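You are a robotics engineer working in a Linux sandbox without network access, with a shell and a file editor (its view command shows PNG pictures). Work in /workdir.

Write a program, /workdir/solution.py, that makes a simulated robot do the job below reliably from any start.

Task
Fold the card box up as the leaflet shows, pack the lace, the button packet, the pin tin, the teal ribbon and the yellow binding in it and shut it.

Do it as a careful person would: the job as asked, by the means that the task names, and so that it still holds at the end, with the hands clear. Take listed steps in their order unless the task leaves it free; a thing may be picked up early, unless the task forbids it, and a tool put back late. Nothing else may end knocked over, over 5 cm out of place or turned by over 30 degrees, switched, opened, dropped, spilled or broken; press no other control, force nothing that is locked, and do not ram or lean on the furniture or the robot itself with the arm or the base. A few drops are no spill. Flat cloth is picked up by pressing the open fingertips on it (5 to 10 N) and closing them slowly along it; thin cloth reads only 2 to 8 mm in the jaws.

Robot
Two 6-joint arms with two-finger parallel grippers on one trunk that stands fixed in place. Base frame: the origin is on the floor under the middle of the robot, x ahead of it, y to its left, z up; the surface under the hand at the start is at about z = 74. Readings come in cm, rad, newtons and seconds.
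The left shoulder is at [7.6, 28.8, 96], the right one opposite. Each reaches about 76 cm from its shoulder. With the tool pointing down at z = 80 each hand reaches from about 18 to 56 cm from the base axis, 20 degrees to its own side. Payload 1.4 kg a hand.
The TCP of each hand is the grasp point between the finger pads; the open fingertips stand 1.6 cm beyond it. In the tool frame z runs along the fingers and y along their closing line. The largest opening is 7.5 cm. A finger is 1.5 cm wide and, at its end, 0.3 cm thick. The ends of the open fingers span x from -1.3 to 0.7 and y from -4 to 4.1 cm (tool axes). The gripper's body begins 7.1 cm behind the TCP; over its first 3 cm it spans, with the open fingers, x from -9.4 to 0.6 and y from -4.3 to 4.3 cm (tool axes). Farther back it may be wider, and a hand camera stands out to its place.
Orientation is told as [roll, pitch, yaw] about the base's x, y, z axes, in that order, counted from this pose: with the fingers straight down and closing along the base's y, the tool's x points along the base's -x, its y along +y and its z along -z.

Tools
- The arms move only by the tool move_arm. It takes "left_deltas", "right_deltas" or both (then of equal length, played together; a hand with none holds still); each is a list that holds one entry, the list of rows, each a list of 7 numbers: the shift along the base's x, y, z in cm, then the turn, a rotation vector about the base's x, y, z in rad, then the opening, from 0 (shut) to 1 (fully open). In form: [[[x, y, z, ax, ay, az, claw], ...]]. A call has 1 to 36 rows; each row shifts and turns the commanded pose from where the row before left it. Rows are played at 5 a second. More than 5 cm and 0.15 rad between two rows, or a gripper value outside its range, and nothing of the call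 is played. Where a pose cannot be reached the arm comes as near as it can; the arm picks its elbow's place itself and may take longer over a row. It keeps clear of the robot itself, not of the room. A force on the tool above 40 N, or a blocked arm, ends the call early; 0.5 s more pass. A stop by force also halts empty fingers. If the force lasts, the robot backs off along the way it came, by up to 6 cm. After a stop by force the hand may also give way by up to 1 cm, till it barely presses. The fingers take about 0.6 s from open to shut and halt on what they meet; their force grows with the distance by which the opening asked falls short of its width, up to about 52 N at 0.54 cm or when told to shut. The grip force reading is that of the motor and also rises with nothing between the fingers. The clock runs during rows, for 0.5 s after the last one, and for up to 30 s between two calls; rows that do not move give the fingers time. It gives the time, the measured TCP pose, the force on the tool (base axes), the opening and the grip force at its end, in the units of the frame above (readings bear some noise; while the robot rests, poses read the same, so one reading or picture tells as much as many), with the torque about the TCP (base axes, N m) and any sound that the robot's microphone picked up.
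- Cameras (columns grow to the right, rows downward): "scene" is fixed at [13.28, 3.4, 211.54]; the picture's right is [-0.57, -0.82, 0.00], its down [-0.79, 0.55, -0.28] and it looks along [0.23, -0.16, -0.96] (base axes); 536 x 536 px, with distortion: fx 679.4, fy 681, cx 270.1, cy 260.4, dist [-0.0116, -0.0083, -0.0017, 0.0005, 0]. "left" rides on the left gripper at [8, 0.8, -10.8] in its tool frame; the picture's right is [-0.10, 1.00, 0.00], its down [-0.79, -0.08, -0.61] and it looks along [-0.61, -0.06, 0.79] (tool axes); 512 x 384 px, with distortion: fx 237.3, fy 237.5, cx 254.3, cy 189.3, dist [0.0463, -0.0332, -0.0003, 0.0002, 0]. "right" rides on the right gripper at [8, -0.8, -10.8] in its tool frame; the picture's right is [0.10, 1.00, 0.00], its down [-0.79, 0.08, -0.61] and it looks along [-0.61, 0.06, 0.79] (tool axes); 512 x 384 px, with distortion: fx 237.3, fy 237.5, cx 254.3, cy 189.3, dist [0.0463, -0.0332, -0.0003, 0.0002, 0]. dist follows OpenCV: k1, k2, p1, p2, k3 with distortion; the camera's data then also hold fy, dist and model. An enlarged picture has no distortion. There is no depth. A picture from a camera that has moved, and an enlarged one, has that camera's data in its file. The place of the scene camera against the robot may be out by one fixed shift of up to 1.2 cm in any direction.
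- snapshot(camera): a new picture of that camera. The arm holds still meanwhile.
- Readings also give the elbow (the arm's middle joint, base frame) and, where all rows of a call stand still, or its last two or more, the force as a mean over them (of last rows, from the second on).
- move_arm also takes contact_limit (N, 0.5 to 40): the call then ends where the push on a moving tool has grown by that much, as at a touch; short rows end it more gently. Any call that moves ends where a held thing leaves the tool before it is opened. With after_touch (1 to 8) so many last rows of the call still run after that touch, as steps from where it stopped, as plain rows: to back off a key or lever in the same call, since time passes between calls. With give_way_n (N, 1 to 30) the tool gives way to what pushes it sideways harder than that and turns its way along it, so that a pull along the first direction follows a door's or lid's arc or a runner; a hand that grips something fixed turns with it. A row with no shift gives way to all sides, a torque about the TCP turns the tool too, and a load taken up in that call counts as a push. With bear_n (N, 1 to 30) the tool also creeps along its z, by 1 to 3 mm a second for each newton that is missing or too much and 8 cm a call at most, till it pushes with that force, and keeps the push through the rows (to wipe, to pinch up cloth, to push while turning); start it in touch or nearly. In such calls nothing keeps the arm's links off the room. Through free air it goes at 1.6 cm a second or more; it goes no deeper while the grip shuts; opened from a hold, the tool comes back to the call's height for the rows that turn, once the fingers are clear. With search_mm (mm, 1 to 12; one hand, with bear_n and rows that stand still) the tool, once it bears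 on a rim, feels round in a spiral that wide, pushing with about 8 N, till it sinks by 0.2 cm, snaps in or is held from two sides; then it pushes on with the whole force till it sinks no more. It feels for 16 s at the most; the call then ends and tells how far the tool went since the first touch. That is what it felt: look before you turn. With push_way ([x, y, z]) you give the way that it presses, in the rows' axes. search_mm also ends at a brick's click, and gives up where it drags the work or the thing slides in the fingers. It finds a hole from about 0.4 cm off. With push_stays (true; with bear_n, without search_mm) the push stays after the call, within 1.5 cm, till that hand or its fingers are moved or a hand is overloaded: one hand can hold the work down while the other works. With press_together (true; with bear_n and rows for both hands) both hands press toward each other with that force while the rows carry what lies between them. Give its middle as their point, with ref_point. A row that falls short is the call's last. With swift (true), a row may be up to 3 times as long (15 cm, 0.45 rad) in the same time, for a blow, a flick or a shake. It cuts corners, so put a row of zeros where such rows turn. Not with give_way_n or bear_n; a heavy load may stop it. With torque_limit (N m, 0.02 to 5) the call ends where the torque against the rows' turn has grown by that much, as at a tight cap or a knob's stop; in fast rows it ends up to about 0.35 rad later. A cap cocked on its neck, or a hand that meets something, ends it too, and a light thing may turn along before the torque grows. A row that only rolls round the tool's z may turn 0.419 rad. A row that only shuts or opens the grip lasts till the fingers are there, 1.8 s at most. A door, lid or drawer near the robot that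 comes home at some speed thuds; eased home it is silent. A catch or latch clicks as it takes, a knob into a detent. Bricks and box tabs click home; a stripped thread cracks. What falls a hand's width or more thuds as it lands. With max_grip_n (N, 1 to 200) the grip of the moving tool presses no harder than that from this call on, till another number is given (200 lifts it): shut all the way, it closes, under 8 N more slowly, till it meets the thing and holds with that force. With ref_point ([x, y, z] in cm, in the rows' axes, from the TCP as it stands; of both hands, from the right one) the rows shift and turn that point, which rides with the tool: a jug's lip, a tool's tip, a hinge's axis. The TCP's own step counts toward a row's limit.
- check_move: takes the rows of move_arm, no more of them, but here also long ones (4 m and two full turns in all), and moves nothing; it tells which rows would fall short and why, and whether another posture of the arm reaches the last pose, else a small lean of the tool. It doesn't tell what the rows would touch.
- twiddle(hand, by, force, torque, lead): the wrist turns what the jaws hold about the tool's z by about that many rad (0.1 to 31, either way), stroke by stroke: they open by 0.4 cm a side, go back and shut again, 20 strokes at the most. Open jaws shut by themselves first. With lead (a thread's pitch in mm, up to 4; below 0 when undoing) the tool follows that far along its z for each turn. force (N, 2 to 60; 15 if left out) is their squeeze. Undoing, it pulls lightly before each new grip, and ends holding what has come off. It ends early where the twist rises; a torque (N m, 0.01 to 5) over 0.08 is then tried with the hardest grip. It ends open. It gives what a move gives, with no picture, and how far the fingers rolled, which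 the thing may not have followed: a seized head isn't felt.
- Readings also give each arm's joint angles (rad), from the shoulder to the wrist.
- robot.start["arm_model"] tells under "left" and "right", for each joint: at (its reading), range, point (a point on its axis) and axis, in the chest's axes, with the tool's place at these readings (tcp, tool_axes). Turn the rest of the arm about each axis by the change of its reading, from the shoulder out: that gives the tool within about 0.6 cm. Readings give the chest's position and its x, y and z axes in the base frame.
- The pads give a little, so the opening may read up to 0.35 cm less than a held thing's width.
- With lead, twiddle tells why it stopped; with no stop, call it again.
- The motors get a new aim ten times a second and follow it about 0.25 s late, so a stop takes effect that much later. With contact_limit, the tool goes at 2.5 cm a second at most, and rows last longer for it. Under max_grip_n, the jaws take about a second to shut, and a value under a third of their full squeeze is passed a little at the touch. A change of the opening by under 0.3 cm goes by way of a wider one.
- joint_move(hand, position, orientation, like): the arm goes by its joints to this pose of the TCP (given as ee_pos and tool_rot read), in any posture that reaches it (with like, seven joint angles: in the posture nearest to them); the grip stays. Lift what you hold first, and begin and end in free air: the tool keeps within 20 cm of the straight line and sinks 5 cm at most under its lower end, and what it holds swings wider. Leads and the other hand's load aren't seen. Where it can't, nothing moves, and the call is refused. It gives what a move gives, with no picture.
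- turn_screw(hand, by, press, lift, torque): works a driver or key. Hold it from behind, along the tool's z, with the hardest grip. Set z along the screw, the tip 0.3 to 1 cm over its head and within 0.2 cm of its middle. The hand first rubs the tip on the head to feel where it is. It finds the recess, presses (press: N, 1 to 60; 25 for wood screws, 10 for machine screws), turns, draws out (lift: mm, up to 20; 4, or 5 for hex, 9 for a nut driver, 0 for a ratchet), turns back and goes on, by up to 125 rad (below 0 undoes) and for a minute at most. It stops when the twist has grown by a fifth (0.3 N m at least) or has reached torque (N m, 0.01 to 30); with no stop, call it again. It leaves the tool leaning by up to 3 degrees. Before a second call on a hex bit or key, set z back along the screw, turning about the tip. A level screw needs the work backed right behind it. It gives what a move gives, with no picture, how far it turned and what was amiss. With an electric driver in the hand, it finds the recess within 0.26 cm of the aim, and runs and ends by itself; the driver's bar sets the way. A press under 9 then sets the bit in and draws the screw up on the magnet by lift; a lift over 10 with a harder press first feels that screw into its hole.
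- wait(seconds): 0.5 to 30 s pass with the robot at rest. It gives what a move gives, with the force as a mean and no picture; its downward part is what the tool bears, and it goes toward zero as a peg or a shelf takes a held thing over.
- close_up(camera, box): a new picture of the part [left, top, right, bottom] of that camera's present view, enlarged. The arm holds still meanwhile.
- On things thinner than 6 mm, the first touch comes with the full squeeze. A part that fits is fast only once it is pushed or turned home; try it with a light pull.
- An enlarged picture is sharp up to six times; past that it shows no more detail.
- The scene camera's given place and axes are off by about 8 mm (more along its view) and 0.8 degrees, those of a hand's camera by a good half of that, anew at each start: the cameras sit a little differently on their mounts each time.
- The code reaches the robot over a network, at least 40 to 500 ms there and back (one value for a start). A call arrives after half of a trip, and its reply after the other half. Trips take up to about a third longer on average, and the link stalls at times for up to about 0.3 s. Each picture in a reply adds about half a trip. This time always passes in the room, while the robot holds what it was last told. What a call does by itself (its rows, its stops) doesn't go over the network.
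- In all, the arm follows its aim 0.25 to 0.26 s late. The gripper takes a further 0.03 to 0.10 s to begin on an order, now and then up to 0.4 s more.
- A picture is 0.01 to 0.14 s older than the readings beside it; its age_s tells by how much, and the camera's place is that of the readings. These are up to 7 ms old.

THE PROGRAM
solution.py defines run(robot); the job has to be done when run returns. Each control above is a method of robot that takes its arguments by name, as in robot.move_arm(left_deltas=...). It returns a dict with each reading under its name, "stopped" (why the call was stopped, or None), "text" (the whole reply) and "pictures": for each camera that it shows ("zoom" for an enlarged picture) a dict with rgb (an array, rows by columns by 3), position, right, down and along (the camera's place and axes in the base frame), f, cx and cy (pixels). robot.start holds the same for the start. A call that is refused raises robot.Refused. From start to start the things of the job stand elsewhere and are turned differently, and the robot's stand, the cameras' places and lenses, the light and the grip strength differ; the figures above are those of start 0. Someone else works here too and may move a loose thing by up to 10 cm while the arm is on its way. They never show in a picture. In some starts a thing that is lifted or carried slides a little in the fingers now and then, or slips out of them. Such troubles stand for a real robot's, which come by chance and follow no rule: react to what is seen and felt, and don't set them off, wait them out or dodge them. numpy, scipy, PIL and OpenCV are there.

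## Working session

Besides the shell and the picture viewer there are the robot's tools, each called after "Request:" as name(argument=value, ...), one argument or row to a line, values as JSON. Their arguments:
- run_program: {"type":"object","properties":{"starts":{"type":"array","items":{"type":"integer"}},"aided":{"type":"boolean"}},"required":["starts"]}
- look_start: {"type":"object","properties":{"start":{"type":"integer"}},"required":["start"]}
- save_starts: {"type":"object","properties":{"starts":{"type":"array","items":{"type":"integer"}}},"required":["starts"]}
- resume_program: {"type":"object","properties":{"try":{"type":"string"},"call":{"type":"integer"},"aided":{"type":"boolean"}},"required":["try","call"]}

Start 0 reads:
clock: 0.0
left_ee_pos: [32.48, 7.34, 95.35]
left_tool_rot: [-0.005, 0.002, -0.002]
left_wrist_force: [-0.6, -0.1, 0.8]
left_ft_torque: [0.0, -0.02, 0.0]
left_gripper_width: 7.51
left_grip_force: 0.0
left_joint angles: [0.63, 0.433, 0.0, 1.403, 1.304, 1.566, 0.628]
left_elbow: [16.79, 22.4, 119.72]
right_ee_pos: [33.16, -21.34, 97.82]
right_tool_rot: [0.003, 0.003, 0.0]
right_wrist_force: [0.9, 0.6, 0.6]
right_ft_torque: [0.02, 0.0, -0.02]
right_gripper_width: 7.51
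right_grip_force: 0.2
right_joint angles: [0.265, 0.213, 0.0, 1.597, 1.333, 1.567, 0.267]
right_elbow: [13.25, -27.99, 121.91]
chest position: [0.01, -0.0, 96.01]
chest axes: [[1.0, -0.0002, 0.0], [0.0002, 1.0, 0.0], [0.0, 0.0, 1.0]]
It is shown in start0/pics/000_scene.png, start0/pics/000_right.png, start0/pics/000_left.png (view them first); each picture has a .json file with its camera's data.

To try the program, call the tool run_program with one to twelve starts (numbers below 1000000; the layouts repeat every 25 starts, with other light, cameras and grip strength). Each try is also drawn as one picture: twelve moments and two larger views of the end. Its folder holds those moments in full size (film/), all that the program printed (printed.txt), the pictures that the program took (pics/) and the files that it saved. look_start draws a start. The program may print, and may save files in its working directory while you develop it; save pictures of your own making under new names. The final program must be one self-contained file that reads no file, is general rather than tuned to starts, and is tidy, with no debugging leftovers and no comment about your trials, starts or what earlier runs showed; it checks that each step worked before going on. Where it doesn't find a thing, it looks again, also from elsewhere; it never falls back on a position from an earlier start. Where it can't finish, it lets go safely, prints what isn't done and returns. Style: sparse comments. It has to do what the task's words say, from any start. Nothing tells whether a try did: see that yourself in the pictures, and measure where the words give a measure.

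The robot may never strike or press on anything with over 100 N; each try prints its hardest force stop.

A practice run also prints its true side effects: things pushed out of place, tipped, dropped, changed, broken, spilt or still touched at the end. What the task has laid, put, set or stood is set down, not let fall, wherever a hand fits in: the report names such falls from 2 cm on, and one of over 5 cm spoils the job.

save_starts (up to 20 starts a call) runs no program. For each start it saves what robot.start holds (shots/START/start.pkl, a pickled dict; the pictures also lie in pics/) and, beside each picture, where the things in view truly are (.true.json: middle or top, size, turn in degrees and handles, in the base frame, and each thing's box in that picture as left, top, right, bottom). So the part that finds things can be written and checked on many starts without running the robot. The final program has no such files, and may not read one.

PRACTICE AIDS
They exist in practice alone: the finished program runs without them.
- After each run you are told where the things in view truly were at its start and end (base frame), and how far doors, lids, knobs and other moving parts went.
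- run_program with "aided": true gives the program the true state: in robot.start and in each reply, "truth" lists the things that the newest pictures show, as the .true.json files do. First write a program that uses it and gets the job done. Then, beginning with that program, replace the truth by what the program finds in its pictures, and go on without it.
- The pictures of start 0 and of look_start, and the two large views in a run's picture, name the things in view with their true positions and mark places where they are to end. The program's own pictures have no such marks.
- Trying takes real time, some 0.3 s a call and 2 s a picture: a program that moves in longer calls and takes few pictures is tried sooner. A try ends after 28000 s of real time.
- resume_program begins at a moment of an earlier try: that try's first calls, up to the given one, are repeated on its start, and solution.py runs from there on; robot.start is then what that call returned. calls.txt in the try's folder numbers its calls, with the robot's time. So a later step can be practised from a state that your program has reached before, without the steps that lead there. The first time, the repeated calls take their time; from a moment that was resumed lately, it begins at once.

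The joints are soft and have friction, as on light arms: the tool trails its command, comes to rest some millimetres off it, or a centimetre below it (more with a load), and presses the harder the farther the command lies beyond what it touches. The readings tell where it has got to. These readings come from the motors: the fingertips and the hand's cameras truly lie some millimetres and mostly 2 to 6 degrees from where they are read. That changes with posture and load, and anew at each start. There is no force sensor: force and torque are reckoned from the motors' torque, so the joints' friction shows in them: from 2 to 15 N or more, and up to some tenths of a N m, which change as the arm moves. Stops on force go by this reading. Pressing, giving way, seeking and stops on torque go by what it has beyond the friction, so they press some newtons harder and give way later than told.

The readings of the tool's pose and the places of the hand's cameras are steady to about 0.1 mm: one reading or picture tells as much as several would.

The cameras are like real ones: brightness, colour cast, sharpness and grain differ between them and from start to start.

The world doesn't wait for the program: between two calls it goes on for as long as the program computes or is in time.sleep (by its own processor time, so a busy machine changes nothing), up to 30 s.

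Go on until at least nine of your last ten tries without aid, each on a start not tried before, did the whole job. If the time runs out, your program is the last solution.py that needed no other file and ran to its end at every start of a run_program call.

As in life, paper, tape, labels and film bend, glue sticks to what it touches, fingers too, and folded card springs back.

```bash
cd /workdir; ls -laR . | head -50; cat start0/pics/*.json; nproc; free -g; python3 -V
```

```text
.:
total 16
drwxr-xr-x  4 agent agent 4096 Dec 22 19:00 .
drwxr-xr-x 22 root  root  4096 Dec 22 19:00 ..
drwxr-xr-x  2 agent agent 4096 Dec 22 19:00 pics
drwxr-xr-x  3 agent agent 4096 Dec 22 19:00 start0

./pics:
total 8
drwxr-xr-x 2 agent agent 4096 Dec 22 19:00 .
drwxr-xr-x 4 agent agent 4096 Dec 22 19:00 ..

./start0:
total 12
drwxr-xr-x 3 agent agent 4096 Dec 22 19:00 .
drwxr-xr-x 4 agent agent 4096 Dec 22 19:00 ..
drwxr-xr-x 2 agent agent 4096 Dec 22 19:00 pics

./start0/pics:
total 880
drwxr-xr-x 2 agent agent   4096 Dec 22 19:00 .
drwxr-xr-x 3 agent agent   4096 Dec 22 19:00 ..
-rw-r--r-- 1 agent agent    275 Jan  1  1970 000_left.json
-rw-r--r-- 1 agent agent 245164 Jan  1  1970 000_left.png
-rw-r--r-- 1 agent agent    274 Jan  1  1970 000_right.json
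-rw-r--r-- 1 agent agent 250861 Jan  1  1970 000_right.png
-rw-r--r-- 1 agent agent    272 Jan  1  1970 000_scene.json
-rw-r--r-- 1 agent agent 376958 Jan  1  1970 000_scene.png
{"position": [24.56, 8.2, 106.03], "right": [0.0985, 0.9951, -0.0056], "down": [0.7879, -0.0745, 0.6113], "along": [0.6079, -0.0647, -0.7914], "f": 237.3, "cx": 254.3, "cy": 189.3, "fy": 237.5, "dist": [0.0463, -0.0332, -0.0003, 0.0002, 0], "model": "radial", "age_s": 0.018}{"position": [25.23, -22.16, 108.66], "right": [-0.0978, 0.9952, 0.0027], "down": [0.789, 0.0759, 0.6097], "along": [0.6066, 0.0618, -0.7927], "f": 237.3, "cx": 254.3, "cy": 189.3, "fy": 237.5, "dist": [0.0463, -0.0332, -0.0003, 0.0002, 0], "model": "radial", "age_s": 0.03}{"position": [13.28, 3.4, 211.54], "right": [-0.5722, -0.8201, 0.0], "down": [-0.787, 0.549, -0.2814], "along": [0.2308, -0.161, -0.9596], "f": 679.4, "cx": 270.1, "cy": 260.4, "fy": 681.0, "dist": [-0.0116, -0.0083, -0.0017, 0.0005, 0], "model": "radial", "age_s": 0.015}2
               total        used        free      shared  buff/cache   available
Mem:               3           0           3           0           0           3
Swap:              0           0           0
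Python 3.13.15
```

View /workdir/start0/pics/000_scene.png

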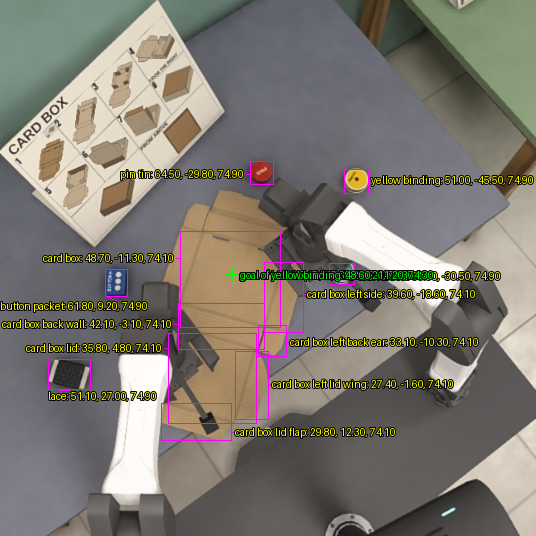

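View /workdir/start0/pics/000_right.png

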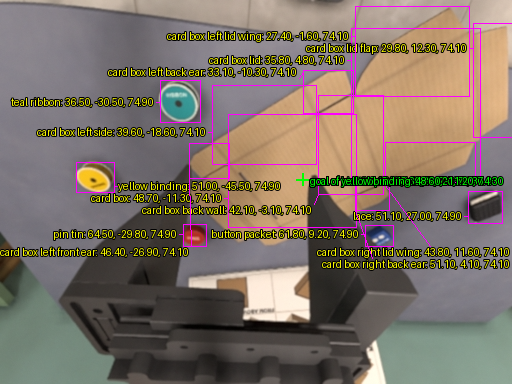

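View /workdir/start0/pics/000_left.png

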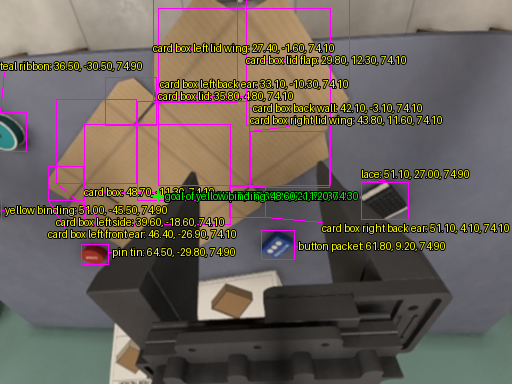

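Request:
save_starts(
  starts=[0,1,2,3,4,5,6,7,8,9,10,11,12,13,14,15,16,17,18,19],
)

```text
shots/0: start.pkl, pics/000_scene.true.json, pics/000_right.true.json, pics/000_left.true.json
shots/1: start.pkl, pics/000_scene.true.json, pics/000_right.true.json, pics/000_left.true.json
shots/2: start.pkl, pics/000_scene.true.json, pics/000_right.true.json, pics/000_left.true.json
shots/3: start.pkl, pics/000_scene.true.json, pics/000_right.true.json, pics/000_left.true.json
shots/4: start.pkl, pics/000_scene.true.json, pics/000_right.true.json, pics/000_left.true.json
shots/5: start.pkl, pics/000_scene.true.json, pics/000_right.true.json, pics/000_left.true.json
shots/6: start.pkl, pics/000_scene.true.json, pics/000_right.true.json, pics/000_left.true.json
shots/7: start.pkl, pics/000_scene.true.json, pics/000_right.true.json, pics/000_left.true.json
shots/8: start.pkl, pics/000_scene.true.json, pics/000_right.true.json, pics/000_left.true.json
shots/9: start.pkl, pics/000_scene.true.json, pics/000_right.true.json, pics/000_left.true.json
shots/10: start.pkl, pics/000_scene.true.json, pics/000_right.true.json, pics/000_left.true.json
shots/11: start.pkl, pics/000_scene.true.json, pics/000_right.true.json, pics/000_left.true.json
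shots/12: start.pkl, pics/000_scene.true.json, pics/000_right.true.json, pics/000_left.true.json
shots/13: start.pkl, pics/000_scene.true.json, pics/000_right.true.json, pics/000_left.true.json
shots/14: start.pkl, pics/000_scene.true.json, pics/000_right.true.json, pics/000_left.true.json
shots/15: start.pkl, pics/000_scene.true.json, pics/000_right.true.json, pics/000_left.true.json
shots/16: start.pkl, pics/000_scene.true.json, pics/000_right.true.json, pics/000_left.true.json
shots/17: start.pkl, pics/000_scene.true.json, pics/000_right.true.json, pics/000_left.true.json
shots/18: start.pkl, pics/000_scene.true.json, pics/000_right.true.json, pics/000_left.true.json
shots/19: start.pkl, pics/000_scene.true.json, pics/000_right.true.json, pics/000_left.true.json
```

```bash
cd /workdir; cat > solution.py <<'EOF'
import numpy as np, pickle
from PIL import Image
def run(robot):
    print({k:(v if k!='pictures' else list(v)) for k,v in robot.start.items()})
    r=robot.close_up(camera='scene', box=[0,0,240,240])
    print(r.keys(), r['text'])
    r=robot.close_up(camera='scene', box=[20,100,120,200])
    r=robot.close_up(camera='scene', box=[90,20,190,120])
    r=robot.close_up(camera='scene', box=[60,130,160,230])
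    r=robot.close_up(camera='scene', box=[120,60,220,160])
    r=robot.close_up(camera='scene', box=[50,60,150,160])
    n=8
    robot.move_arm(left_deltas=[[[-0.5,3.5,0.5,0,0,0,1]]*n], right_deltas=[[[-1,-2.5,0.5,0,0,0,1]]*n])
    r=robot.close_up(camera='scene', box=[100,170,380,450])
    r=robot.close_up(camera='scene', box=[160,170,300,310])
    r=robot.close_up(camera='scene', box=[130,260,270,400])
    r=robot.snapshot(camera='scene')
    print(r)
EOF
```

```text
(no output)
```

Request:
run_program(
  starts=[0],
  aided=true,
)

```text
start 0: the program ran to its end; ended at 3 s after 11 calls; force stops 0; side effects: none; picture: runs/002_start0/film.png
truly, at the start (base frame, cm): card box middle [48.7, -11.3, 74.1], turned 39.0 degrees; lace middle [51.1, 27.0, 74.9], turned 42.0 degrees; card box inside top [48.6, -11.2, 74.3], turned 39.0 degrees; button packet middle [61.8, 9.2, 74.9], turned -35.0 degrees; pin tin middle [64.5, -29.8, 74.9], turned 90.0 degrees; teal ribbon middle [36.5, -30.5, 74.9], turned 99.0 degrees; yellow binding middle [51.0, -45.5, 74.9], turned -67.0 degrees; card box lid middle [35.8, 4.8, 74.1], turned to -0.0 degrees (shut 90.0, open 0.0); card box lid flap middle [29.8, 12.3, 74.1], turned to 0.0 degrees (shut 90.0, open 0.0); card box left lid wing middle [27.4, -1.6, 74.1], turned to 0.0 degrees (shut 90.0, open 0.0); card box right lid wing middle [43.8, 11.6, 74.1], turned to 0.0 degrees (shut 90.0, open 0.0); card box left side middle [39.6, -18.6, 74.1], turned to 0.0 degrees (shut 90.0, open 0.0); card box back wall middle [42.1, -3.1, 74.1], turned to -0.0 degrees (shut 90.0, open 0.0); card box left back ear middle [33.1, -10.3, 74.1], turned to 0.0 degrees (shut 90.0, open 0.0); card box left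 front ear middle [46.4, -26.9, 74.1], turned to -0.0 degrees (shut 90.0, open 0.0); card box right back ear middle [51.1, 4.1, 74.1], turned to 0.0 degrees (shut 90.0, open 0.0)
truly, at the end (base frame, cm): card box middle [48.7, -11.3, 74.1], turned 39.0 degrees; lace middle [51.1, 27.0, 74.9], turned 42.0 degrees; card box inside top [48.6, -11.2, 74.3], turned 39.0 degrees; button packet middle [61.8, 9.2, 74.9], turned -35.0 degrees; pin tin middle [64.5, -29.8, 74.9], turned 90.0 degrees; teal ribbon middle [36.5, -30.5, 74.9], turned 99.0 degrees; yellow binding middle [51.0, -45.5, 74.9], turned -67.0 degrees; card box lid flap middle [29.8, 12.3, 74.1], turned to 0.0 degrees (shut 90.0, open 0.0); card box left front ear middle [46.4, -26.9, 74.1], turned to -0.0 degrees (shut 90.0, open 0.0); card box right lid wing middle [43.8, 11.6, 74.1], turned to 0.0 degrees (shut 90.0, open 0.0); card box left side middle [39.6, -18.6, 74.1], turned to 0.0 degrees (shut 90.0, open 0.0); card box lid middle [35.8, 4.8, 74.1], turned to -0.0 degrees (shut 90.0, open 0.0); card box left back ear middle [33.1, -10.3, 74.1], turned to 0.0 degrees (shut 90.0, open 0.0); card box left lid wing middle [27.4, -1.6, 74.1], turned to 0.0 degrees (shut 90.0, open 0.0)
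truly, parts that move: card box lid turns from 90 (shut) to 0 (open) degrees: -0 at the start, -0 to -0 on the way, -0 at the end; card box lid flap turns from 90 (shut) to 0 (open) degrees: 0 at the start, 0 to 0 on the way, 0 at the end; card box left lid wing turns from 90 (shut) to 0 (open) degrees: 0 at the start, 0 to 0 on the way, 0 at the end; card box right lid wing turns from 90 (shut) to 0 (open) degrees: 0 at the start, 0 to 0 on the way, 0 at the end; card box left side turns from 90 (shut) to 0 (open) degrees: 0 at the start, 0 to 0 on the way, 0 at the end; card box back wall turns from 90 (shut) to 0 (open) degrees: -0 at the start, -0 to -0 on the way, -0 at the end; card box left back ear turns from 90 (shut) to 0 (open) degrees: 0 at the start, 0 to 0 on the way, 0 at the end; card box left front ear turns from 90 (shut) to 0 (open) degrees: -0 at the start, -0 to -0 on the way, -0 at the end
, 'moves': 'turns', 'axis': [-0.78, -0.62, 0.0], 'pivot': [44.5, -24.7, 74.1], 'now': -0.0, 'shut_open': [90.0, 0.0]}, {'name': 'card box right lid wing', 'centre': [43.8, 11.6, 74.1], 'handles': [[44.2, 13.3, 74.1]], 'moves': 'turns', 'axis': [0.62, -0.78, 0.0], 'pivot': [42.6, 10.2, 74.1], 'now': 0.0, 'shut_open': [90.0, 0.0]}, {'name': 'card box left side', 'centre': [39.6, -18.6, 74.1], 'moves': 'turns', 'axis': [-0.62, 0.78, 0.0], 'pivot': [41.5, -17.0, 74.1], 'now': 0.0, 'shut_open': [90.0, 0.0]}, {'name': 'card box lid', 'centre': [35.8, 4.8, 74.1], 'moves': 'turns', 'axis': [0.78, 0.62, 0.0], 'pivot': [40.6, -1.2, 74.1], 'now': -0.0, 'shut_open': [90.0, 0.0]}, {'name': 'card box left back ear', 'centre': [33.1, -10.3, 74.1], 'handles': [[32.6, -8.1, 74.1]], 'moves': 'turns', 'axis': [0.78, 0.62, 0.0], 'pivot': [34.7, -12.5, 74.1], 'now': 0.0, 'shut_open':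 [90.0, 0.0]}, {'name': 'card box left lid wing', 'centre': [27.4, -1.6, 74.1], 'handles': [[25.6, -1.6, 74.1]], 'moves': 'turns', 'axis': [-0.62, 0.78, 0.0], 'pivot': [29.0, -0.7, 74.1], 'now': 0.0, 'shut_open': [90.0, 0.0]}], 'pictures': {'scene': {'position': array([ 13.28,   3.4 , 211.54]), 'right': array([-0.5722, -0.8201,  0.    ]), 'down': array([-0.787 ,  0.549 , -0.2814]), 'along': array([ 0.2308, -0.161 , -0.9596]), 'f': 679.4, 'cx': 270.1, 'cy': 260.4, 'fy': 681.0, 'dist': array([-0.0116, -0.0083, -0.0017,  0.0005,  0.    ]), 'model': 'radial', 'age_s': 0.043, 'rgb': array([[[120, 144, 131],
        [120, 143, 130],
        [121, 144, 131],
        ...,
        [132, 150, 117],
        [131, 149, 116],
        [131, 149, 116]],

       [[120, 143, 130],
        [120, 143, 130],
        [120, 143, 129],
        ...,
        [132, 149, 116],
        [132, 149, 117],
        [133, 149, 117]],

       [[121, 143, 130],
        [121, 143, 130],
        [121, 144, 129],
        ...,
        [131, 148, 115],
        [131, 149, 116],
        [133, 149, 117]],

       ...,

       [[254, 252, 250],
        [255, 253, 250],
        [255, 252, 250],
        ...,
        [204, 194, 178],
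        [204, 194, 177],
        [203, 193, 176]],

       [[255, 253, 250],
        [255, 253, 250],
        [254, 252, 249],
        ...,
        [205, 195, 178],
        [204, 194, 177],
        [204, 194, 177]],

       [[254, 251, 247],
        [253, 250, 247],
        [255, 252, 249],
        ...,
        [203, 194, 177],
        [203, 194, 177],
        [203, 193, 176]]], shape=(536, 536, 3), dtype=uint8)}}}
```

```bash
cd /workdir; ls -R runs/002_start0; head -c 7000 runs/002_start0/printed.txt; cat runs/002_start0/calls.txt; cat shots/0/pics/000_scene.true.json
```

```text
runs/002_start0:
calls.txt
film
film.png
pics
printed.txt
solution.py

runs/002_start0/film:
00_0s.png
01_0s.png
02_0s.png
03_3s.png
04_3s.png
05_3s.png
06_3s.png
07_3s.png
08_3s.png
09_3s.png
10_3s.png
11_3s.png

runs/002_start0/pics:
000_left.json
000_left.png
000_right.json
000_right.png
000_scene.json
000_scene.png
001_zoom.json
001_zoom.png
002_zoom.json
002_zoom.png
003_zoom.json
003_zoom.png
004_zoom.json
004_zoom.png
005_zoom.json
005_zoom.png
006_zoom.json
006_zoom.png
008_zoom.json
008_zoom.png
009_zoom.json
009_zoom.png
010_zoom.json
010_zoom.png
011_scene.json
011_scene.png
{'stopped': None, 'text': 'clock: 0.0\nleft_ee_pos: [32.48, 7.34, 95.35]\nleft_tool_rot: [-0.005, 0.002, -0.002]\nleft_wrist_force: [-0.6, -0.1, 0.8]\nleft_ft_torque: [0.0, -0.02, 0.0]\nleft_gripper_width: 7.51\nleft_grip_force: 0.0\nleft_joint angles: [0.63, 0.433, 0.0, 1.403, 1.304, 1.566, 0.628]\nleft_elbow: [16.79, 22.4, 119.72]\nright_ee_pos: [33.16, -21.34, 97.82]\nright_tool_rot: [0.003, 0.003, 0.0]\nright_wrist_force: [0.9, 0.6, 0.6]\nright_ft_torque: [0.02, 0.0, -0.02]\nright_gripper_width: 7.51\nright_grip_force: 0.2\nright_joint angles: [0.265, 0.213, 0.0, 1.597, 1.333, 1.567, 0.267]\nright_elbow: [13.25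, -27.99, 121.91]\nchest position: [0.01, -0.0, 96.01]\nchest axes: [[1.0, -0.0002, 0.0], [0.0002, 1.0, 0.0], [0.0, 0.0, 1.0]]', 'clock': 0.0, 'left_ee_pos': [32.48, 7.34, 95.35], 'left_tool_rot': [-0.005, 0.002, -0.002], 'left_wrist_force': [-0.6, -0.1, 0.8], 'left_ft_torque': [0.0, -0.02, 0.0], 'left_gripper_width': 7.51, 'left_grip_force': 0.0, 'left_joint angles': [0.63, 0.433, 0.0, 1.403, 1.304, 1.566, 0.628], 'left_elbow': [16.79, 22.4, 119.72], 'right_ee_pos': [33.16, -21.34, 97.82], 'right_tool_rot': [0.003, 0.003, 0.0], 'right_wrist_force': [0.9, 0.6, 0.6], 'right_ft_torque': [0.02, 0.0, -0.02], 'right_gripper_width': 7.51, 'right_grip_force': 0.2, 'right_joint angles': [0.265, 0.213, 0.0, 1.597, 1.333, 1.567, 0.267], 'right_elbow': [13.25, -27.99, 121.91], 'chest position': [0.01, -0.0, 96.01], 'chest axes': [[1.0, -0.0002, 0.0], [0.0002, 1.0, 0.0], [0.0, 0.0, 1.0]], 'truth': [{'name': 'card box', 'centre': [48.7, -11.3, 74.1], 'size': [18.3, 16.3, 0.3], 'yaw': 39.0, 'tilt': 0, 'foot_top_z': [74.0, 74.3]}, {'name': 'lace', 'centre': [51.1, 27.0, 74.9], 'size': [7.4, 5.0, 1.8], 'yaw': 42.0, 'tilt': 0, 'foot_top_z': [74.0, 75.8]}, {'name': 'card box inside', 'top': [48.6, -11.2, 74.3], 'size': [15.6, 12.6], 'yaw': 39.0}, {'name': 'button packet', 'centre': [61.8, 9.2, 74.9], 'size': [5.5, 4.0, 1.8], 'yaw': -35.0, 'tilt': 0, 'foot_top_z': [74.0, 75.8]}, {'name': 'pin tin', 'centre': [64.5, -29.8, 74.9], 'size': [4.8, 4.8, 1.8], 'yaw': 90.0, 'tilt': 0, 'foot_top_z': [74.0, 75.8]}, {'name': 'teal ribbon', 'centre': [36.5, -30.5, 74.9], 'size': [5.0, 5.0, 1.8], 'yaw': 99.0, 'tilt': 0, 'foot_top_z': [74.0, 75.8]}, {'name': 'yellow binding', 'centre': [51.0, -45.5, 74.9], 'size': [5.0, 5.0, 1.8], 'yaw': -67.0, 'tilt': 0, 'foot_top_z': [74.0, 75.8]}, {'name': 'card box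 lid', 'centre': [35.8, 4.8, 74.1], 'moves': 'turns', 'axis': [0.78, 0.62, 0.0], 'pivot': [40.6, -1.2, 74.1], 'now': -0.0, 'shut_open': [90.0, 0.0]}, {'name': 'card box lid flap', 'centre': [29.8, 12.3, 74.1], 'handles': [[29.0, 13.2, 74.1]], 'moves': 'turns', 'axis': [0.78, 0.62, 0.0], 'pivot': [31.0, 10.7, 74.1], 'now': 0.0, 'shut_open': [90.0, 0.0]}, {'name': 'card box left lid wing', 'centre': [27.4, -1.6, 74.1], 'handles': [[25.6, -1.6, 74.1]], 'moves': 'turns', 'axis': [-0.62, 0.78, 0.0], 'pivot': [29.0, -0.7, 74.1], 'now': 0.0, 'shut_open': [90.0, 0.0]}, {'name': 'card box right lid wing', 'centre': [43.8, 11.6, 74.1], 'handles': [[44.2, 13.3, 74.1]], 'moves': 'turns', 'axis': [0.62, -0.78, 0.0], 'pivot': [42.6, 10.2, 74.1], 'now': 0.0, 'shut_open': [90.0, 0.0]}, {'name': 'card box left side', 'centre': [39.6, -18.6, 74.1], 'moves': 'turns', 'axis': [-0.62, 0.78, 0.0], 'pivot': [41.5, -17.0, 74.1], 'now': 0.0, 'shut_open': [90.0, 0.0]}, {'name': 'card box back wall', 'centre': [42.1, -3.1, 74.1], 'moves': 'turns', 'axis': [0.78, 0.62, 0.0], 'pivot': [43.6, -5.0, 74.1], 'now': -0.0, 'shut_open': [90.0, 0.0]}, {'name': 'card box left back ear', 'centre': [33.1, -10.3, 74.1], 'handles': [[32.6, -8.1, 74.1]], 'moves': 'turns', 'axis': [0.78, 0.62, 0.0], 'pivot': [34.7, -12.5, 74.1], 'now': 0.0, 'shut_open': [90.0, 0.0]}, {'name': 'card box left front ear', 'centre': [46.4, -26.9, 74.1], 'handles': [[48.5, -28.1, 74.1]], 'moves': 'turns', 'axis': [-0.78, -0.62, 0.0], 'pivot': [44.5, -24.7, 74.1], 'now': -0.0, 'shut_open': [90.0, 0.0]}, {'name': 'card box right back ear', 'centre': [51.1, 4.1, 74.1], 'handles': [[49.5, 5.4, 74.1]], 'moves': 'turns', 'axis': [0.78, 0.62, 0.0], 'pivot': [52.9, 2.0, 74.1], 'now': 0.0, 'shut_open': [90.0, 0.0]}], 'pictures': ['scene', 'right',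 'left'], 'arm_model': {'left': {'at': [0.63094, 0.43249, 0.0, 1.40307, 1.30463, 1.56573, 0.62884], 'range': [[-2.58309, 3.01942], [-1.53589, 2.05949], [0.0, 0.0], [0.03491, 3.05433], [-1.53589, 1.53589], [0.03491, 3.10669], [-2.05949, 2.05949]], 'point': [[6.0, 30.0, -4.09], [7.61, 28.82, 0.0], [7.61, 28.82, 0.0], [16.55, 22.29, 23.97], [36.91, 7.42, 23.35], [40.11, 5.08, 15.95], [36.91, 7.4, 12.42]], 'axis': [[0.0, 0.0, -1.0], [0.5899, 0.8075, 0.0], [0.0, 0.0, 0.0], [0.5899, 0.8075, 0.0], [0.5899, 0.8075, 0.0], [0.8075, -0.5899, 0.0014], [0.0019, 0.0049, 1.0]], 'slides': [False, False, False, False, False, False, False], 'tcp': [32.49, 7.34, -0.67], 'tool_axes': [[-1.0, 0.0021, 0.0019], [0.0021, 1.0, -0.0049], [-0.0019, -0.0049, -1.0]]}, 'right': {'at': [0.26581, 0.21258, 0.0, 1.5975, 1.33413, 1.56661, 0.26634], 'range': [[-2.58309, 3.01942], [-1.53589, 2.05949], [0.0, 0.0], [0.03491, 3.05433], [-1.53589, 1.53589], [0.03491, 3.10669], [-2.05949, 2.05949]], 'point': [[6.0, -30.0, -4.09], [7.93, -29.47, 0.0], [7.93, -29.47, 0.0], [13.3, -28.01, 25.81], [37.64, -21.38, 25.83], [41.43, -20.35, 18.42], [37.61, -21.38, 14.9]], 'axis': [[0.0, 0.0, 1.0], [-0.2627, 0.9649, 0.0], [0.0, 0.0, 0.0], [-0.2627, 0.9649, 0.0], [-0.2627, 0.9649, 0.0], [-0.9649, -0.2627, 0.0026], [-0.0036, 0.0034, -1.0]], 'slides': [False, False, False, False, False, False, False], 'tcp': [33.16, -21.33, 1.81], 'tool_axes': [[-1.0, 0.0005, 0.0036], [0.0006, 1.0, 0.0034], [-0.0036, 0.0034, -1.0]]}}}
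dict_keys(['stopped', 'text', '2.22 times; it has an f, cx and cy of its own', 'truth', 'pictures']) 2.22 times; it has an f, cx and cy of its own
{'stopped': None, 'text': 'taken', 'taken': '', 'truth': [{'name': 'card box', 'centre': [48.7, -11.3, 74.1], 'size': [18.3, 16.3, 0.3], 'yaw': 39.0, 'tilt': 0, 'foot_top_z': [74.0, 74.3]}, {'name': 'lace', 'centre': [51.1, 27.0, 74.9], 'size': [7.4, 5.0, 1.8], 'yaw': 42.0, 'tilt': 0, 'foot_top_z': [74.0, 75.8]}, {'name': 'card box inside', 'top': [48.6, -11.2, 74.3], 'size': [15.6, 12.6], 'yaw': 39.0}, {'name': 'button packet', 'centre': [61.8, 9.2, 74.9], 'size': [5.5, 4.0, 1.8], 'yaw': -35.0, 'tilt': 0, 'foot_top_z': [74.0, 75.8]}, {'name': 'pin tin', 'centre': [64.5, -29.8, 74.9], 'size': [4.8, 4.8, 1.8], 'yaw': 90.0, 'tilt': 0, 'foot_top_z': [74.0, 75.8]}, {'name': 'teal ribbon', 'centre': [36.5, -30.5, 74.9], 'size': [5.0, 5.0, 1.8], 'yaw': 99.0, 'tilt': 0, 'foot_top_z': [74.0, 75.8]}, {'name': 'yellow binding', 'centre': [51.0, -45.5, 74.9], 'size': [5.0, 5.0, 1.8], 'yaw': -67.0, 'tilt': 0, 'foot_top_z': [74.0, 75.8]}, {'name': 'card box lid flap', 'centre': [29.8, 12.3, 74.1], 'handles': [[29.0, 13.2, 74.1]], 'moves': 'turns', 'axis': [0.78, 0.62, 0.0], 'pivot': [31.0, 10.7, 74.1], 'now': 0.0, 'shut_open': [90.01 0.1 s close_up
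2 0.2 s close_up
3 0.3 s close_up
4 0.4 s close_up
5 0.5 s close_up
6 0.6 s close_up
7 2.8 s move_arm
8 2.9 s close_up
9 3.0 s close_up
10 3.1 s close_up
11 3.2 s snapshot
{"time_s": 0.0, "things": [{"name": "card box", "centre": [48.7, -11.3, 74.1], "size": [18.3, 16.3, 0.3], "yaw": 39.0, "tilt": 0, "foot_top_z": [74.0, 74.3], "box": [180, 231, 280, 327]}, {"name": "lace", "centre": [51.1, 27.0, 74.9], "size": [7.4, 5.0, 1.8], "yaw": 42.0, "tilt": 0, "foot_top_z": [74.0, 75.8], "box": [48, 359, 90, 389]}, {"name": "card box inside", "top": [48.6, -11.2, 74.3], "size": [15.6, 12.6], "yaw": 39.0}, {"name": "button packet", "centre": [61.8, 9.2, 74.9], "size": [5.5, 4.0, 1.8], "yaw": -35.0, "tilt": 0, "foot_top_z": [74.0, 75.8], "box": [105, 269, 127, 296]}, {"name": "pin tin", "centre": [64.5, -29.8, 74.9], "size": [4.8, 4.8, 1.8], "yaw": 90.0, "tilt": 0, "foot_top_z": [74.0, 75.8], "box": [250, 161, 273, 184]}, {"name": "teal ribbon", "centre": [36.5, -30.5, 74.9], "size": [5.0, 5.0, 1.8], "yaw": 99.0, "tilt": 0, "foot_top_z": [74.0, 75.8], "box": [329, 263, 354, 284]}, {"name": "yellow binding", "centre": [51.0, -45.5, 74.9], "size": [5.0, 5.0, 1.8], "yaw": -67.0, "tilt": 0, "foot_top_z": [74.0, 75.8], "box": [344, 169, 368, 193]}, {"name": "card box lid", "centre": [35.8, 4.8, 74.1], "moves": "turns", "axis": [0.78, 0.62, 0.0], "pivot": [40.6, -1.2, 74.1], "now": -0.0, "shut_open": [90.0, 0.0], "box": [168, 333, 256, 423]}, {"name": "card box lid flap", "centre": [29.8, 12.3, 74.1], "handles": [[29.0, 13.2, 74.1]], "moves": "turns", "axis": [0.78, 0.62, 0.0], "pivot": [31.0, 10.7, 74.1], "now": 0.0, "shut_open": [90.0, 0.0], "box": [161, 403, 231, 440]}, {"name": "card box left lid wing", "centre": [27.4, -1.6, 74.1], "handles": [[25.6, -1.6, 74.1]], "moves": "turns",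 "axis": [-0.62, 0.78, 0.0], "pivot": [29.0, -0.7, 74.1], "now": 0.0, "shut_open": [90.0, 0.0], "box": [235, 351, 268, 419]}, {"name": "card box right lid wing", "centre": [43.8, 11.6, 74.1], "handles": [[44.2, 13.3, 74.1]], "moves": "turns", "axis": [0.62, -0.78, 0.0], "pivot": [42.6, 10.2, 74.1], "now": 0.0, "shut_open": [90.0, 0.0]}, {"name": "card box left side", "centre": [39.6, -18.6, 74.1], "moves": "turns", "axis": [-0.62, 0.78, 0.0], "pivot": [41.5, -17.0, 74.1], "now": 0.0, "shut_open": [90.0, 0.0], "box": [264, 262, 303, 332]}, {"name": "card box back wall", "centre": [42.1, -3.1, 74.1], "moves": "turns", "axis": [0.78, 0.62, 0.0], "pivot": [43.6, -5.0, 74.1], "now": -0.0, "shut_open": [90.0, 0.0], "box": [178, 303, 264, 349]}, {"name": "card box left back ear", "centre": [33.1, -10.3, 74.1], "handles": [[32.6, -8.1, 74.1]], "moves": "turns", "axis": [0.78, 0.62, 0.0], "pivot": [34.7, -12.5, 74.1], "now": 0.0, "shut_open": [90.0, 0.0], "box": [258, 325, 286, 356]}, {"name": "card box left front ear", "centre": [46.4, -26.9, 74.1], "handles": [[48.5, -28.1, 74.1]], "moves": "turns", "axis": [-0.78, -0.62, 0.0], "pivot": [44.5, -24.7, 74.1], "now": -0.0, "shut_open": [90.0, 0.0]}, {"name": "card box right back ear", "centre": [51.1, 4.1, 74.1], "handles": [[49.5, 5.4, 74.1]], "moves": "turns", "axis": [0.78, 0.62, 0.0], "pivot": [52.9, 2.0, 74.1], "now": 0.0, "shut_open": [90.0, 0.0]}]}
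```

View /workdir/runs/002_start0/pics/001_zoom.png

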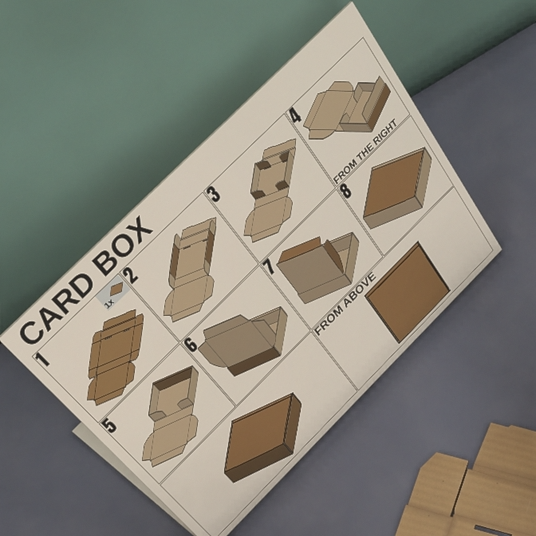

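View /workdir/runs/002_start0/pics/008_zoom.png

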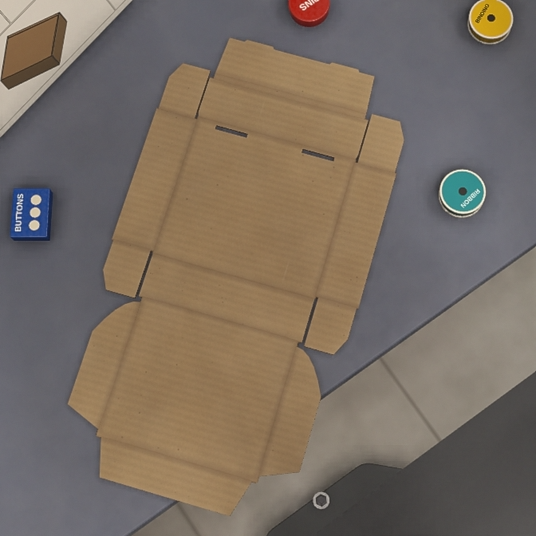

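```bash
cd /workdir; cat > solution.py <<'EOF'
import numpy as np, pickle
def run(robot):
    for y in range(10,200,45):
        for x in range(0,190,45):
            if x+y<70 or x+y>290: continue
            r=robot.close_up(camera='scene', box=[x,y,x+80,y+80])
EOF
python3 - <<'EOF'
import pickle, json, numpy as np
from PIL import Image
ims=[]
for s in range(20):
    d=pickle.load(open(f'shots/{s}/start.pkl','rb'))
    t={}
    for c in ['scene','left','right']:
        for th in json.load(open(f'shots/{s}/pics/000_{c}.true.json'))['things']: t[th['name']]=th
    print(s, d['left_ee_pos'], d['right_ee_pos'], d['chest position'], d['pictures']['scene']['position'], d['pictures']['scene']['f'], d['pictures']['scene']['rgb'].shape)
    for n in ['card box','card box inside','lace','button packet','pin tin','teal ribbon','yellow binding']:
        if n in t: print('   ',n,t[n].get('centre',t[n].get('top')),t[n]['size'],t[n]['yaw'])
    print('   ',[n for n in t if not n.startswith('card box')], )
    ims.append(d['pictures']['scene']['rgb'])
W=np.zeros((4*400,5*400,3),np.uint8)
for i,im in enumerate(ims):
    W[i//5*400:i//5*400+400,i%5*400:i%5*400+400]=np.array(Image.fromarray(im).resize((400,400)))
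Image.fromarray(W).save('/tmp/all.png')
EOF
```

```text
0 [32.48, 7.34, 95.35] [33.16, -21.34, 97.82] [0.01, -0.0, 96.01] [ 13.28   3.4  211.54] 679.4 (536, 536, 3)
    card box [48.7, -11.3, 74.1] [18.3, 16.3, 0.3] 39.0
    card box inside [48.6, -11.2, 74.3] [15.6, 12.6] 39.0
    lace [51.1, 27.0, 74.9] [7.4, 5.0, 1.8] 42.0
    button packet [61.8, 9.2, 74.9] [5.5, 4.0, 1.8] -35.0
    pin tin [64.5, -29.8, 74.9] [4.8, 4.8, 1.8] 90.0
    teal ribbon [36.5, -30.5, 74.9] [5.0, 5.0, 1.8] 99.0
    yellow binding [51.0, -45.5, 74.9] [5.0, 5.0, 1.8] -67.0
    ['lace', 'button packet', 'pin tin', 'teal ribbon', 'yellow binding']
1 [32.24, 8.81, 95.22] [24.85, -47.82, 99.16] [-0.0, -0.01, 95.99] [ 14.5   45.41 213.63] 619.9 (536, 536, 3)
    card box [49.5, -5.9, 74.1] [18.3, 16.3, 0.3] -8.0
    card box inside [49.6, -5.7, 74.3] [15.6, 12.6] -8.0
    lace [39.0, 49.8, 74.9] [7.4, 5.0, 1.8] -13.0
    button packet [41.6, 28.6, 74.9] [5.5, 4.0, 1.8] -99.0
    pin tin [66.6, -23.9, 74.9] [4.8, 4.8, 1.8] 143.0
    teal ribbon [57.2, -30.0, 74.9] [5.0, 5.0, 1.8] 174.0
    yellow binding [49.4, -39.3, 74.9] [5.0, 5.0, 1.8] 135.0
    ['lace', 'button packet', 'pin tin', 'teal ribbon', 'yellow binding']
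2 [26.87, 4.89, 95.21] [26.06, -58.73, 95.27] [0.01, -0.0, 96.0] [ 22.43 -17.69 186.18] 551.3 (536, 536, 3)
    card box [46.7, -11.4, 74.1] [18.3, 16.3, 0.3] -6.0
    card box inside [46.7, -11.2, 74.3] [15.6, 12.6] -6.0
    lace [55.1, 39.9, 74.9] [7.4, 5.0, 1.8] -161.0
    button packet [30.8, 16.4, 74.9] [5.5, 4.0, 1.8] 57.0
    pin tin [36.9, -34.0, 74.9] [4.8, 4.8, 1.8] -116.0
    teal ribbon [33.4, -44.6, 74.9] [5.0, 5.0, 1.8] 108.0
    yellow binding [54.9, -37.7, 74.9] [5.0, 5.0, 1.8] 74.0
    ['lace', 'button packet', 'pin tin', 'teal ribbon', 'yellow binding']
3 [27.32, 0.79, 95.22] [20.52, -51.59, 100.98] [-0.02, 0.01, 95.97] [-12.29 120.18 185.69] 724.0 (536, 536, 3)
    card box [46.7, -10.8, 74.1] [18.3, 16.3, 0.3] 1.0
    card box inside [46.7, -10.7, 74.3] [15.6, 12.6] 1.0
    lace [36.4, 32.1, 74.9] [7.4, 5.0, 1.8] 79.0
    button packet [30.0, 20.0, 74.9] [5.5, 4.0, 1.8] 120.0
    pin tin [59.8, -44.4, 74.9] [4.8, 4.8, 1.8] -32.0
    teal ribbon [28.9, -41.7, 74.9] [5.0, 5.0, 1.8] 4.0
    yellow binding [46.0, -38.3, 74.9] [5.0, 5.0, 1.8] -77.0
    ['lace', 'button packet', 'pin tin', 'teal ribbon', 'yellow binding']
4 [28.86, 42.25, 97.39] [31.24, -24.0, 100.07] [-0.02, 0.01, 96.0] [  3.81 -10.36 209.78] 578.9 (536, 536, 3)
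    card box [46.7, -8.4, 74.1] [18.3, 16.3, 0.3] 17.0
    card box inside [46.6, -8.2, 74.3] [15.6, 12.6] 17.0
    lace [51.6, 32.5, 74.9] [7.4, 5.0, 1.8] 127.0
    button packet [42.1, 35.6, 74.9] [5.5, 4.0, 1.8] 114.0
    pin tin [68.8, -36.8, 74.9] [4.8, 4.8, 1.8] -69.0
    teal ribbon [41.1, -42.4, 74.9] [5.0, 5.0, 1.8] -158.0
    yellow binding [51.6, -38.7, 74.9] [5.0, 5.0, 1.8] -140.0
    ['lace', 'button packet', 'pin tin', 'teal ribbon', 'yellow binding']
5 [26.98, 45.66, 95.13] [34.53, -18.97, 95.15] [0.01, -0.0, 95.99] [  8.56  21.01 177.47] 506.9 (536, 536, 3)
    card box [42.7, -2.3, 74.1] [18.3, 16.3, 0.3] 33.0
    card box inside [42.6, -2.2, 74.3] [15.6, 12.6] 33.0
    lace [64.9, 43.0, 74.9] [7.4, 5.0, 1.8] 114.0
    button packet [51.6, 31.9, 74.9] [5.5, 4.0, 1.8] 135.0
    pin tin [56.2, -25.9, 74.9] [4.8, 4.8, 1.8] -115.0
    teal ribbon [39.7, -36.2, 74.9] [5.0, 5.0, 1.8] -129.0
    yellow binding [31.7, -24.4, 74.9] [5.0, 5.0, 1.8] -89.0
    ['lace', 'button packet', 'pin tin', 'teal ribbon', 'yellow binding']
6 [28.79, 42.55, 100.72] [29.27, -15.95, 102.41] [-0.01, -0.01, 95.99] [ 28.17  25.76 179.67] 505.6 (536, 536, 3)
    card box [49.2, -11.8, 74.1] [18.3, 16.3, 0.3] 12.0
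    card box inside [49.1, -11.7, 74.3] [15.6, 12.6] 12.0
    lace [51.3, 34.4, 74.9] [7.4, 5.0, 1.8] -86.0
    button packet [71.0, 32.6, 74.9] [5.5, 4.0, 1.8] -90.0
    pin tin [39.0, -35.6, 74.9] [4.8, 4.8, 1.8] 112.0
    teal ribbon [61.4, -42.0, 74.9] [5.0, 5.0, 1.8] 150.0
    yellow binding [65.0, -32.3, 74.9] [5.0, 5.0, 1.8] -24.0
    ['lace', 'button packet', 'pin tin', 'teal ribbon', 'yellow binding']
7 [33.08, 51.89, 95.19] [34.78, -18.19, 95.15] [0.01, -0.01, 96.0] [ 16.31  23.08 185.31] 494.2 (536, 536, 3)
    card box [44.5, -1.4, 74.1] [18.3, 16.3, 0.3] 3.0
    card box inside [44.5, -1.2, 74.3] [15.6, 12.6] 3.0
    lace [42.0, 43.9, 74.9] [7.4, 5.0, 1.8] -100.0
    button packet [52.6, 52.4, 74.9] [5.5, 4.0, 1.8] -169.0
    pin tin [37.3, -42.2, 74.9] [4.8, 4.8, 1.8] 109.0
    teal ribbon [30.4, -30.1, 74.9] [5.0, 5.0, 1.8] -52.0
    yellow binding [58.0, -27.4, 74.9] [5.0, 5.0, 1.8] 116.0
    ['lace', 'button packet', 'pin tin', 'teal ribbon', 'yellow binding']
8 [23.45, 49.24, 100.59] [35.99, -48.12, 95.04] [-0.0, 0.01, 96.01] [ 15.26  27.26 218.18] 545.5 (536, 536, 3)
    card box [51.1, 7.8, 74.1] [18.3, 16.3, 0.3] 7.0
    card box inside [51.1, 8.0, 74.3] [15.6, 12.6] 7.0
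    lace [51.8, 53.5, 74.9] [7.4, 5.0, 1.8] -110.0
    button packet [64.3, 50.9, 74.9] [5.5, 4.0, 1.8] -59.0
    pin tin [44.9, -18.5, 74.9] [4.8, 4.8, 1.8] 89.0
    teal ribbon [62.5, -16.9, 74.9] [5.0, 5.0, 1.8] -15.0
    yellow binding [56.0, -24.5, 74.9] [5.0, 5.0, 1.8] 96.0
    ['lace', 'button packet', 'pin tin', 'teal ribbon', 'yellow binding']
9 [36.76, 46.41, 94.66] [28.98, -16.37, 100.72] [-0.0, -0.01, 96.01] [ 23.61  -9.11 182.47] 408.0 (536, 536, 3)
    card box [45.8, -10.4, 74.1] [18.3, 16.3, 0.3] -22.0
    card box inside [45.8, -10.3, 74.3] [15.6, 12.6] -22.0
    lace [43.8, 27.6, 74.9] [7.4, 5.0, 1.8] 79.0
    button packet [56.3, 34.0, 74.9] [5.5, 4.0, 1.8] -146.0
    pin tin [53.2, -45.4, 74.9] [4.8, 4.8, 1.8] 106.0
    teal ribbon [40.0, -42.0, 74.9] [5.0, 5.0, 1.8] -115.0
    yellow binding [70.1, -27.9, 74.9] [5.0, 5.0, 1.8] -177.0
    ['lace', 'button packet', 'pin tin', 'teal ribbon', 'yellow binding']
10 [32.46, 7.55, 95.2] [22.53, -49.84, 102.49] [0.01, 0.0, 96.0] [ 24.96  -6.9  182.  ] 436.5 (536, 536, 3)
    card box [49.8, -11.9, 74.1] [18.3, 16.3, 0.3] 23.0
    card box inside [49.8, -11.7, 74.3] [15.6, 12.6] 23.0
    lace [63.7, 28.9, 74.9] [7.4, 5.0, 1.8] -169.0
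    button packet [46.7, 31.2, 74.9] [5.5, 4.0, 1.8] -133.0
    pin tin [58.3, -38.9, 74.9] [4.8, 4.8, 1.8] 112.0
    teal ribbon [73.6, -36.0, 74.9] [5.0, 5.0, 1.8] 39.0
    yellow binding [47.4, -37.4, 74.9] [5.0, 5.0, 1.8] -171.0
    ['lace', 'button packet', 'pin tin', 'teal ribbon', 'yellow binding']
11 [31.3, 11.4, 97.65] [27.68, -18.72, 102.24] [0.01, 0.0, 95.99] [  7.32  -2.69 208.3 ] 691.4 (536, 536, 3)
    card box [42.6, -3.2, 74.1] [18.3, 16.3, 0.3] -12.0
    card box inside [42.6, -3.0, 74.3] [15.6, 12.6] -12.0
    lace [34.0, 29.6, 74.9] [7.4, 5.0, 1.8] 5.0
    button packet [60.7, 33.1, 74.9] [5.5, 4.0, 1.8] 170.0
    pin tin [45.1, -41.3, 74.9] [4.8, 4.8, 1.8] -178.0
    teal ribbon [64.5, -31.7, 74.9] [5.0, 5.0, 1.8] -36.0
    yellow binding [58.2, -18.4, 74.9] [5.0, 5.0, 1.8] -37.0
    ['lace', 'button packet', 'pin tin', 'teal ribbon', 'yellow binding']
12 [30.09, 39.74, 95.04] [32.97, -33.24, 95.25] [-0.0, 0.01, 95.99] [ 25.8   26.43 176.12] 496.4 (536, 536, 3)
    card box [51.4, -14.7, 74.1] [18.3, 16.3, 0.3] -3.0
    card box inside [51.4, -14.6, 74.3] [15.6, 12.6] -3.0
    lace [45.9, 29.1, 74.9] [7.4, 5.0, 1.8] 97.0
    button packet [33.4, 4.1, 74.9] [5.5, 4.0, 1.8] 147.0
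    pin tin [52.1, -43.4, 74.9] [4.8, 4.8, 1.8] 110.0
    teal ribbon [40.4, -39.4, 74.9] [5.0, 5.0, 1.8] 43.0
    yellow binding [33.6, -17.5, 74.9] [5.0, 5.0, 1.8] 154.0
    ['lace', 'button packet', 'pin tin', 'teal ribbon', 'yellow binding']
13 [26.83, 4.71, 99.12] [28.96, -56.6, 95.23] [-0.01, -0.01, 95.99] [ -1.43 135.68 172.35] 724.0 (536, 536, 3)
    card box [47.3, -4.8, 74.1] [18.3, 16.3, 0.3] -23.0
    card box inside [47.4, -4.7, 74.3] [15.6, 12.6] -23.0
    lace [52.2, 38.5, 74.9] [7.4, 5.0, 1.8] 70.0
    button packet [40.4, 28.5, 74.9] [5.5, 4.0, 1.8] -7.0
    pin tin [57.5, -28.9, 74.9] [4.8, 4.8, 1.8] -21.0
    teal ribbon [36.6, -44.4, 74.9] [5.0, 5.0, 1.8] 10.0
    yellow binding [56.0, -39.7, 74.9] [5.0, 5.0, 1.8] 148.0
    ['lace', 'button packet', 'pin tin', 'teal ribbon', 'yellow binding']
14 [26.77, 5.43, 95.19] [29.82, -14.86, 101.13] [-0.01, 0.02, 96.01] [ -3.97 -15.21 206.71] 711.6 (536, 536, 3)
    card box [40.1, -4.6, 74.1] [18.3, 16.3, 0.3] 10.0
    card box inside [40.1, -4.4, 74.3] [15.6, 12.6] 10.0
    lace [35.9, 34.5, 74.9] [7.4, 5.0, 1.8] 166.0
    button packet [62.3, 33.9, 74.9] [5.5, 4.0, 1.8] -16.0
    pin tin [60.5, -25.9, 74.9] [4.8, 4.8, 1.8] -12.0
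    teal ribbon [42.0, -30.7, 74.9] [5.0, 5.0, 1.8] 151.0
    yellow binding [49.5, -43.3, 74.9] [5.0, 5.0, 1.8] 73.0
    ['lace', 'button packet', 'pin tin', 'teal ribbon', 'yellow binding']
15 [30.55, 38.11, 95.05] [22.99, -61.07, 95.33] [-0.0, 0.02, 95.99] [ 14.6    2.43 185.51] 472.6 (536, 536, 3)
    card box [46.5, -19.2, 74.1] [18.3, 16.3, 0.3] -4.0
    card box inside [46.5, -19.0, 74.3] [15.6, 12.6] -4.0
    lace [47.1, 41.0, 74.9] [7.4, 5.0, 1.8] -78.0
    button packet [40.2, 21.8, 74.9] [5.5, 4.0, 1.8] -125.0
    pin tin [54.1, -46.4, 74.9] [4.8, 4.8, 1.8] -77.0
    teal ribbon [39.2, -42.4, 74.9] [5.0, 5.0, 1.8] 58.0
    yellow binding [48.6, -56.6, 74.9] [5.0, 5.0, 1.8] 16.0
    ['lace', 'button packet', 'pin tin', 'teal ribbon', 'yellow binding']
16 [30.31, 13.93, 99.2] [25.39, -46.92, 99.6] [0.0, 0.01, 96.01] [  8.14  -5.4  211.24] 724.0 (536, 536, 3)
    card box [43.3, -2.4, 74.1] [18.3, 16.3, 0.3] -22.0
    card box inside [43.3, -2.3, 74.3] [15.6, 12.6] -22.0
    lace [41.5, 36.8, 74.9] [7.4, 5.0, 1.8] 18.0
    button packet [54.8, 33.7, 74.9] [5.5, 4.0, 1.8] -90.0
    pin tin [51.2, -27.0, 74.9] [4.8, 4.8, 1.8] -145.0
    teal ribbon [65.9, -18.4, 74.9] [5.0, 5.0, 1.8] -84.0
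    yellow binding [39.3, -32.0, 74.9] [5.0, 5.0, 1.8] -55.0
    ['lace', 'button packet', 'pin tin', 'teal ribbon', 'yellow binding']
17 [26.87, 5.18, 95.28] [37.11, -22.39, 95.19] [0.0, 0.01, 95.98] [ 19.21  -2.53 182.7 ] 526.1 (536, 536, 3)
    card box [33.5, -6.4, 74.1] [18.3, 16.3, 0.3] 29.0
    card box inside [33.4, -6.2, 74.3] [15.6, 12.6] 29.0
    lace [33.7, 31.6, 74.9] [7.4, 5.0, 1.8] 45.0
    button packet [23.2, 41.3, 74.9] [5.5, 4.0, 1.8] 172.0
    pin tin [34.5, -43.2, 74.9] [4.8, 4.8, 1.8] 170.0
    teal ribbon [50.7, -29.8, 74.9] [5.0, 5.0, 1.8] 164.0
    yellow binding [28.6, -35.2, 74.9] [5.0, 5.0, 1.8] 50.0
    ['lace', 'button packet', 'pin tin', 'teal ribbon', 'yellow binding']
18 [36.19, 15.89, 95.18] [24.73, -47.96, 101.04] [0.0, 0.0, 96.0] [ -3.59   6.67 210.13] 679.6 (536, 536, 3)
    card box [46.3, -6.9, 74.1] [18.3, 16.3, 0.3] 25.0
    card box inside [46.3, -6.8, 74.3] [15.6, 12.6] 25.0
    lace [45.1, 38.0, 74.9] [7.4, 5.0, 1.8] 41.0
    button packet [55.5, 38.1, 74.9] [5.5, 4.0, 1.8] 107.0
    pin tin [57.8, -28.9, 74.9] [4.8, 4.8, 1.8] -31.0
    teal ribbon [70.9, -30.5, 74.9] [5.0, 5.0, 1.8] 124.0
    yellow binding [38.1, -33.3, 74.9] [5.0, 5.0, 1.8] 146.0
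    ['lace', 'button packet', 'pin tin', 'teal ribbon', 'yellow binding']
19 [29.7, 40.74, 98.95] [26.2, -58.72, 95.36] [0.0, -0.01, 96.01] [ -84.61 -216.67  225.34] 724.0 (536, 536, 3)
    card box [52.6, -19.3, 74.1] [18.3, 16.3, 0.3] -19.0
    card box inside [52.7, -19.2, 74.3] [15.6, 12.6] -19.0
    lace [52.9, 23.4, 74.9] [7.4, 5.0, 1.8] 62.0
    button packet [68.8, 23.3, 74.9] [5.5, 4.0, 1.8] 103.0
    pin tin [71.1, -26.8, 74.9] [4.8, 4.8, 1.8] 170.0
    teal ribbon [39.3, -40.9, 74.9] [5.0, 5.0, 1.8] 177.0
    yellow binding [64.1, -45.7, 74.9] [5.0, 5.0, 1.8] -142.0
    ['lace', 'button packet', 'pin tin', 'teal ribbon', 'yellow binding']
```

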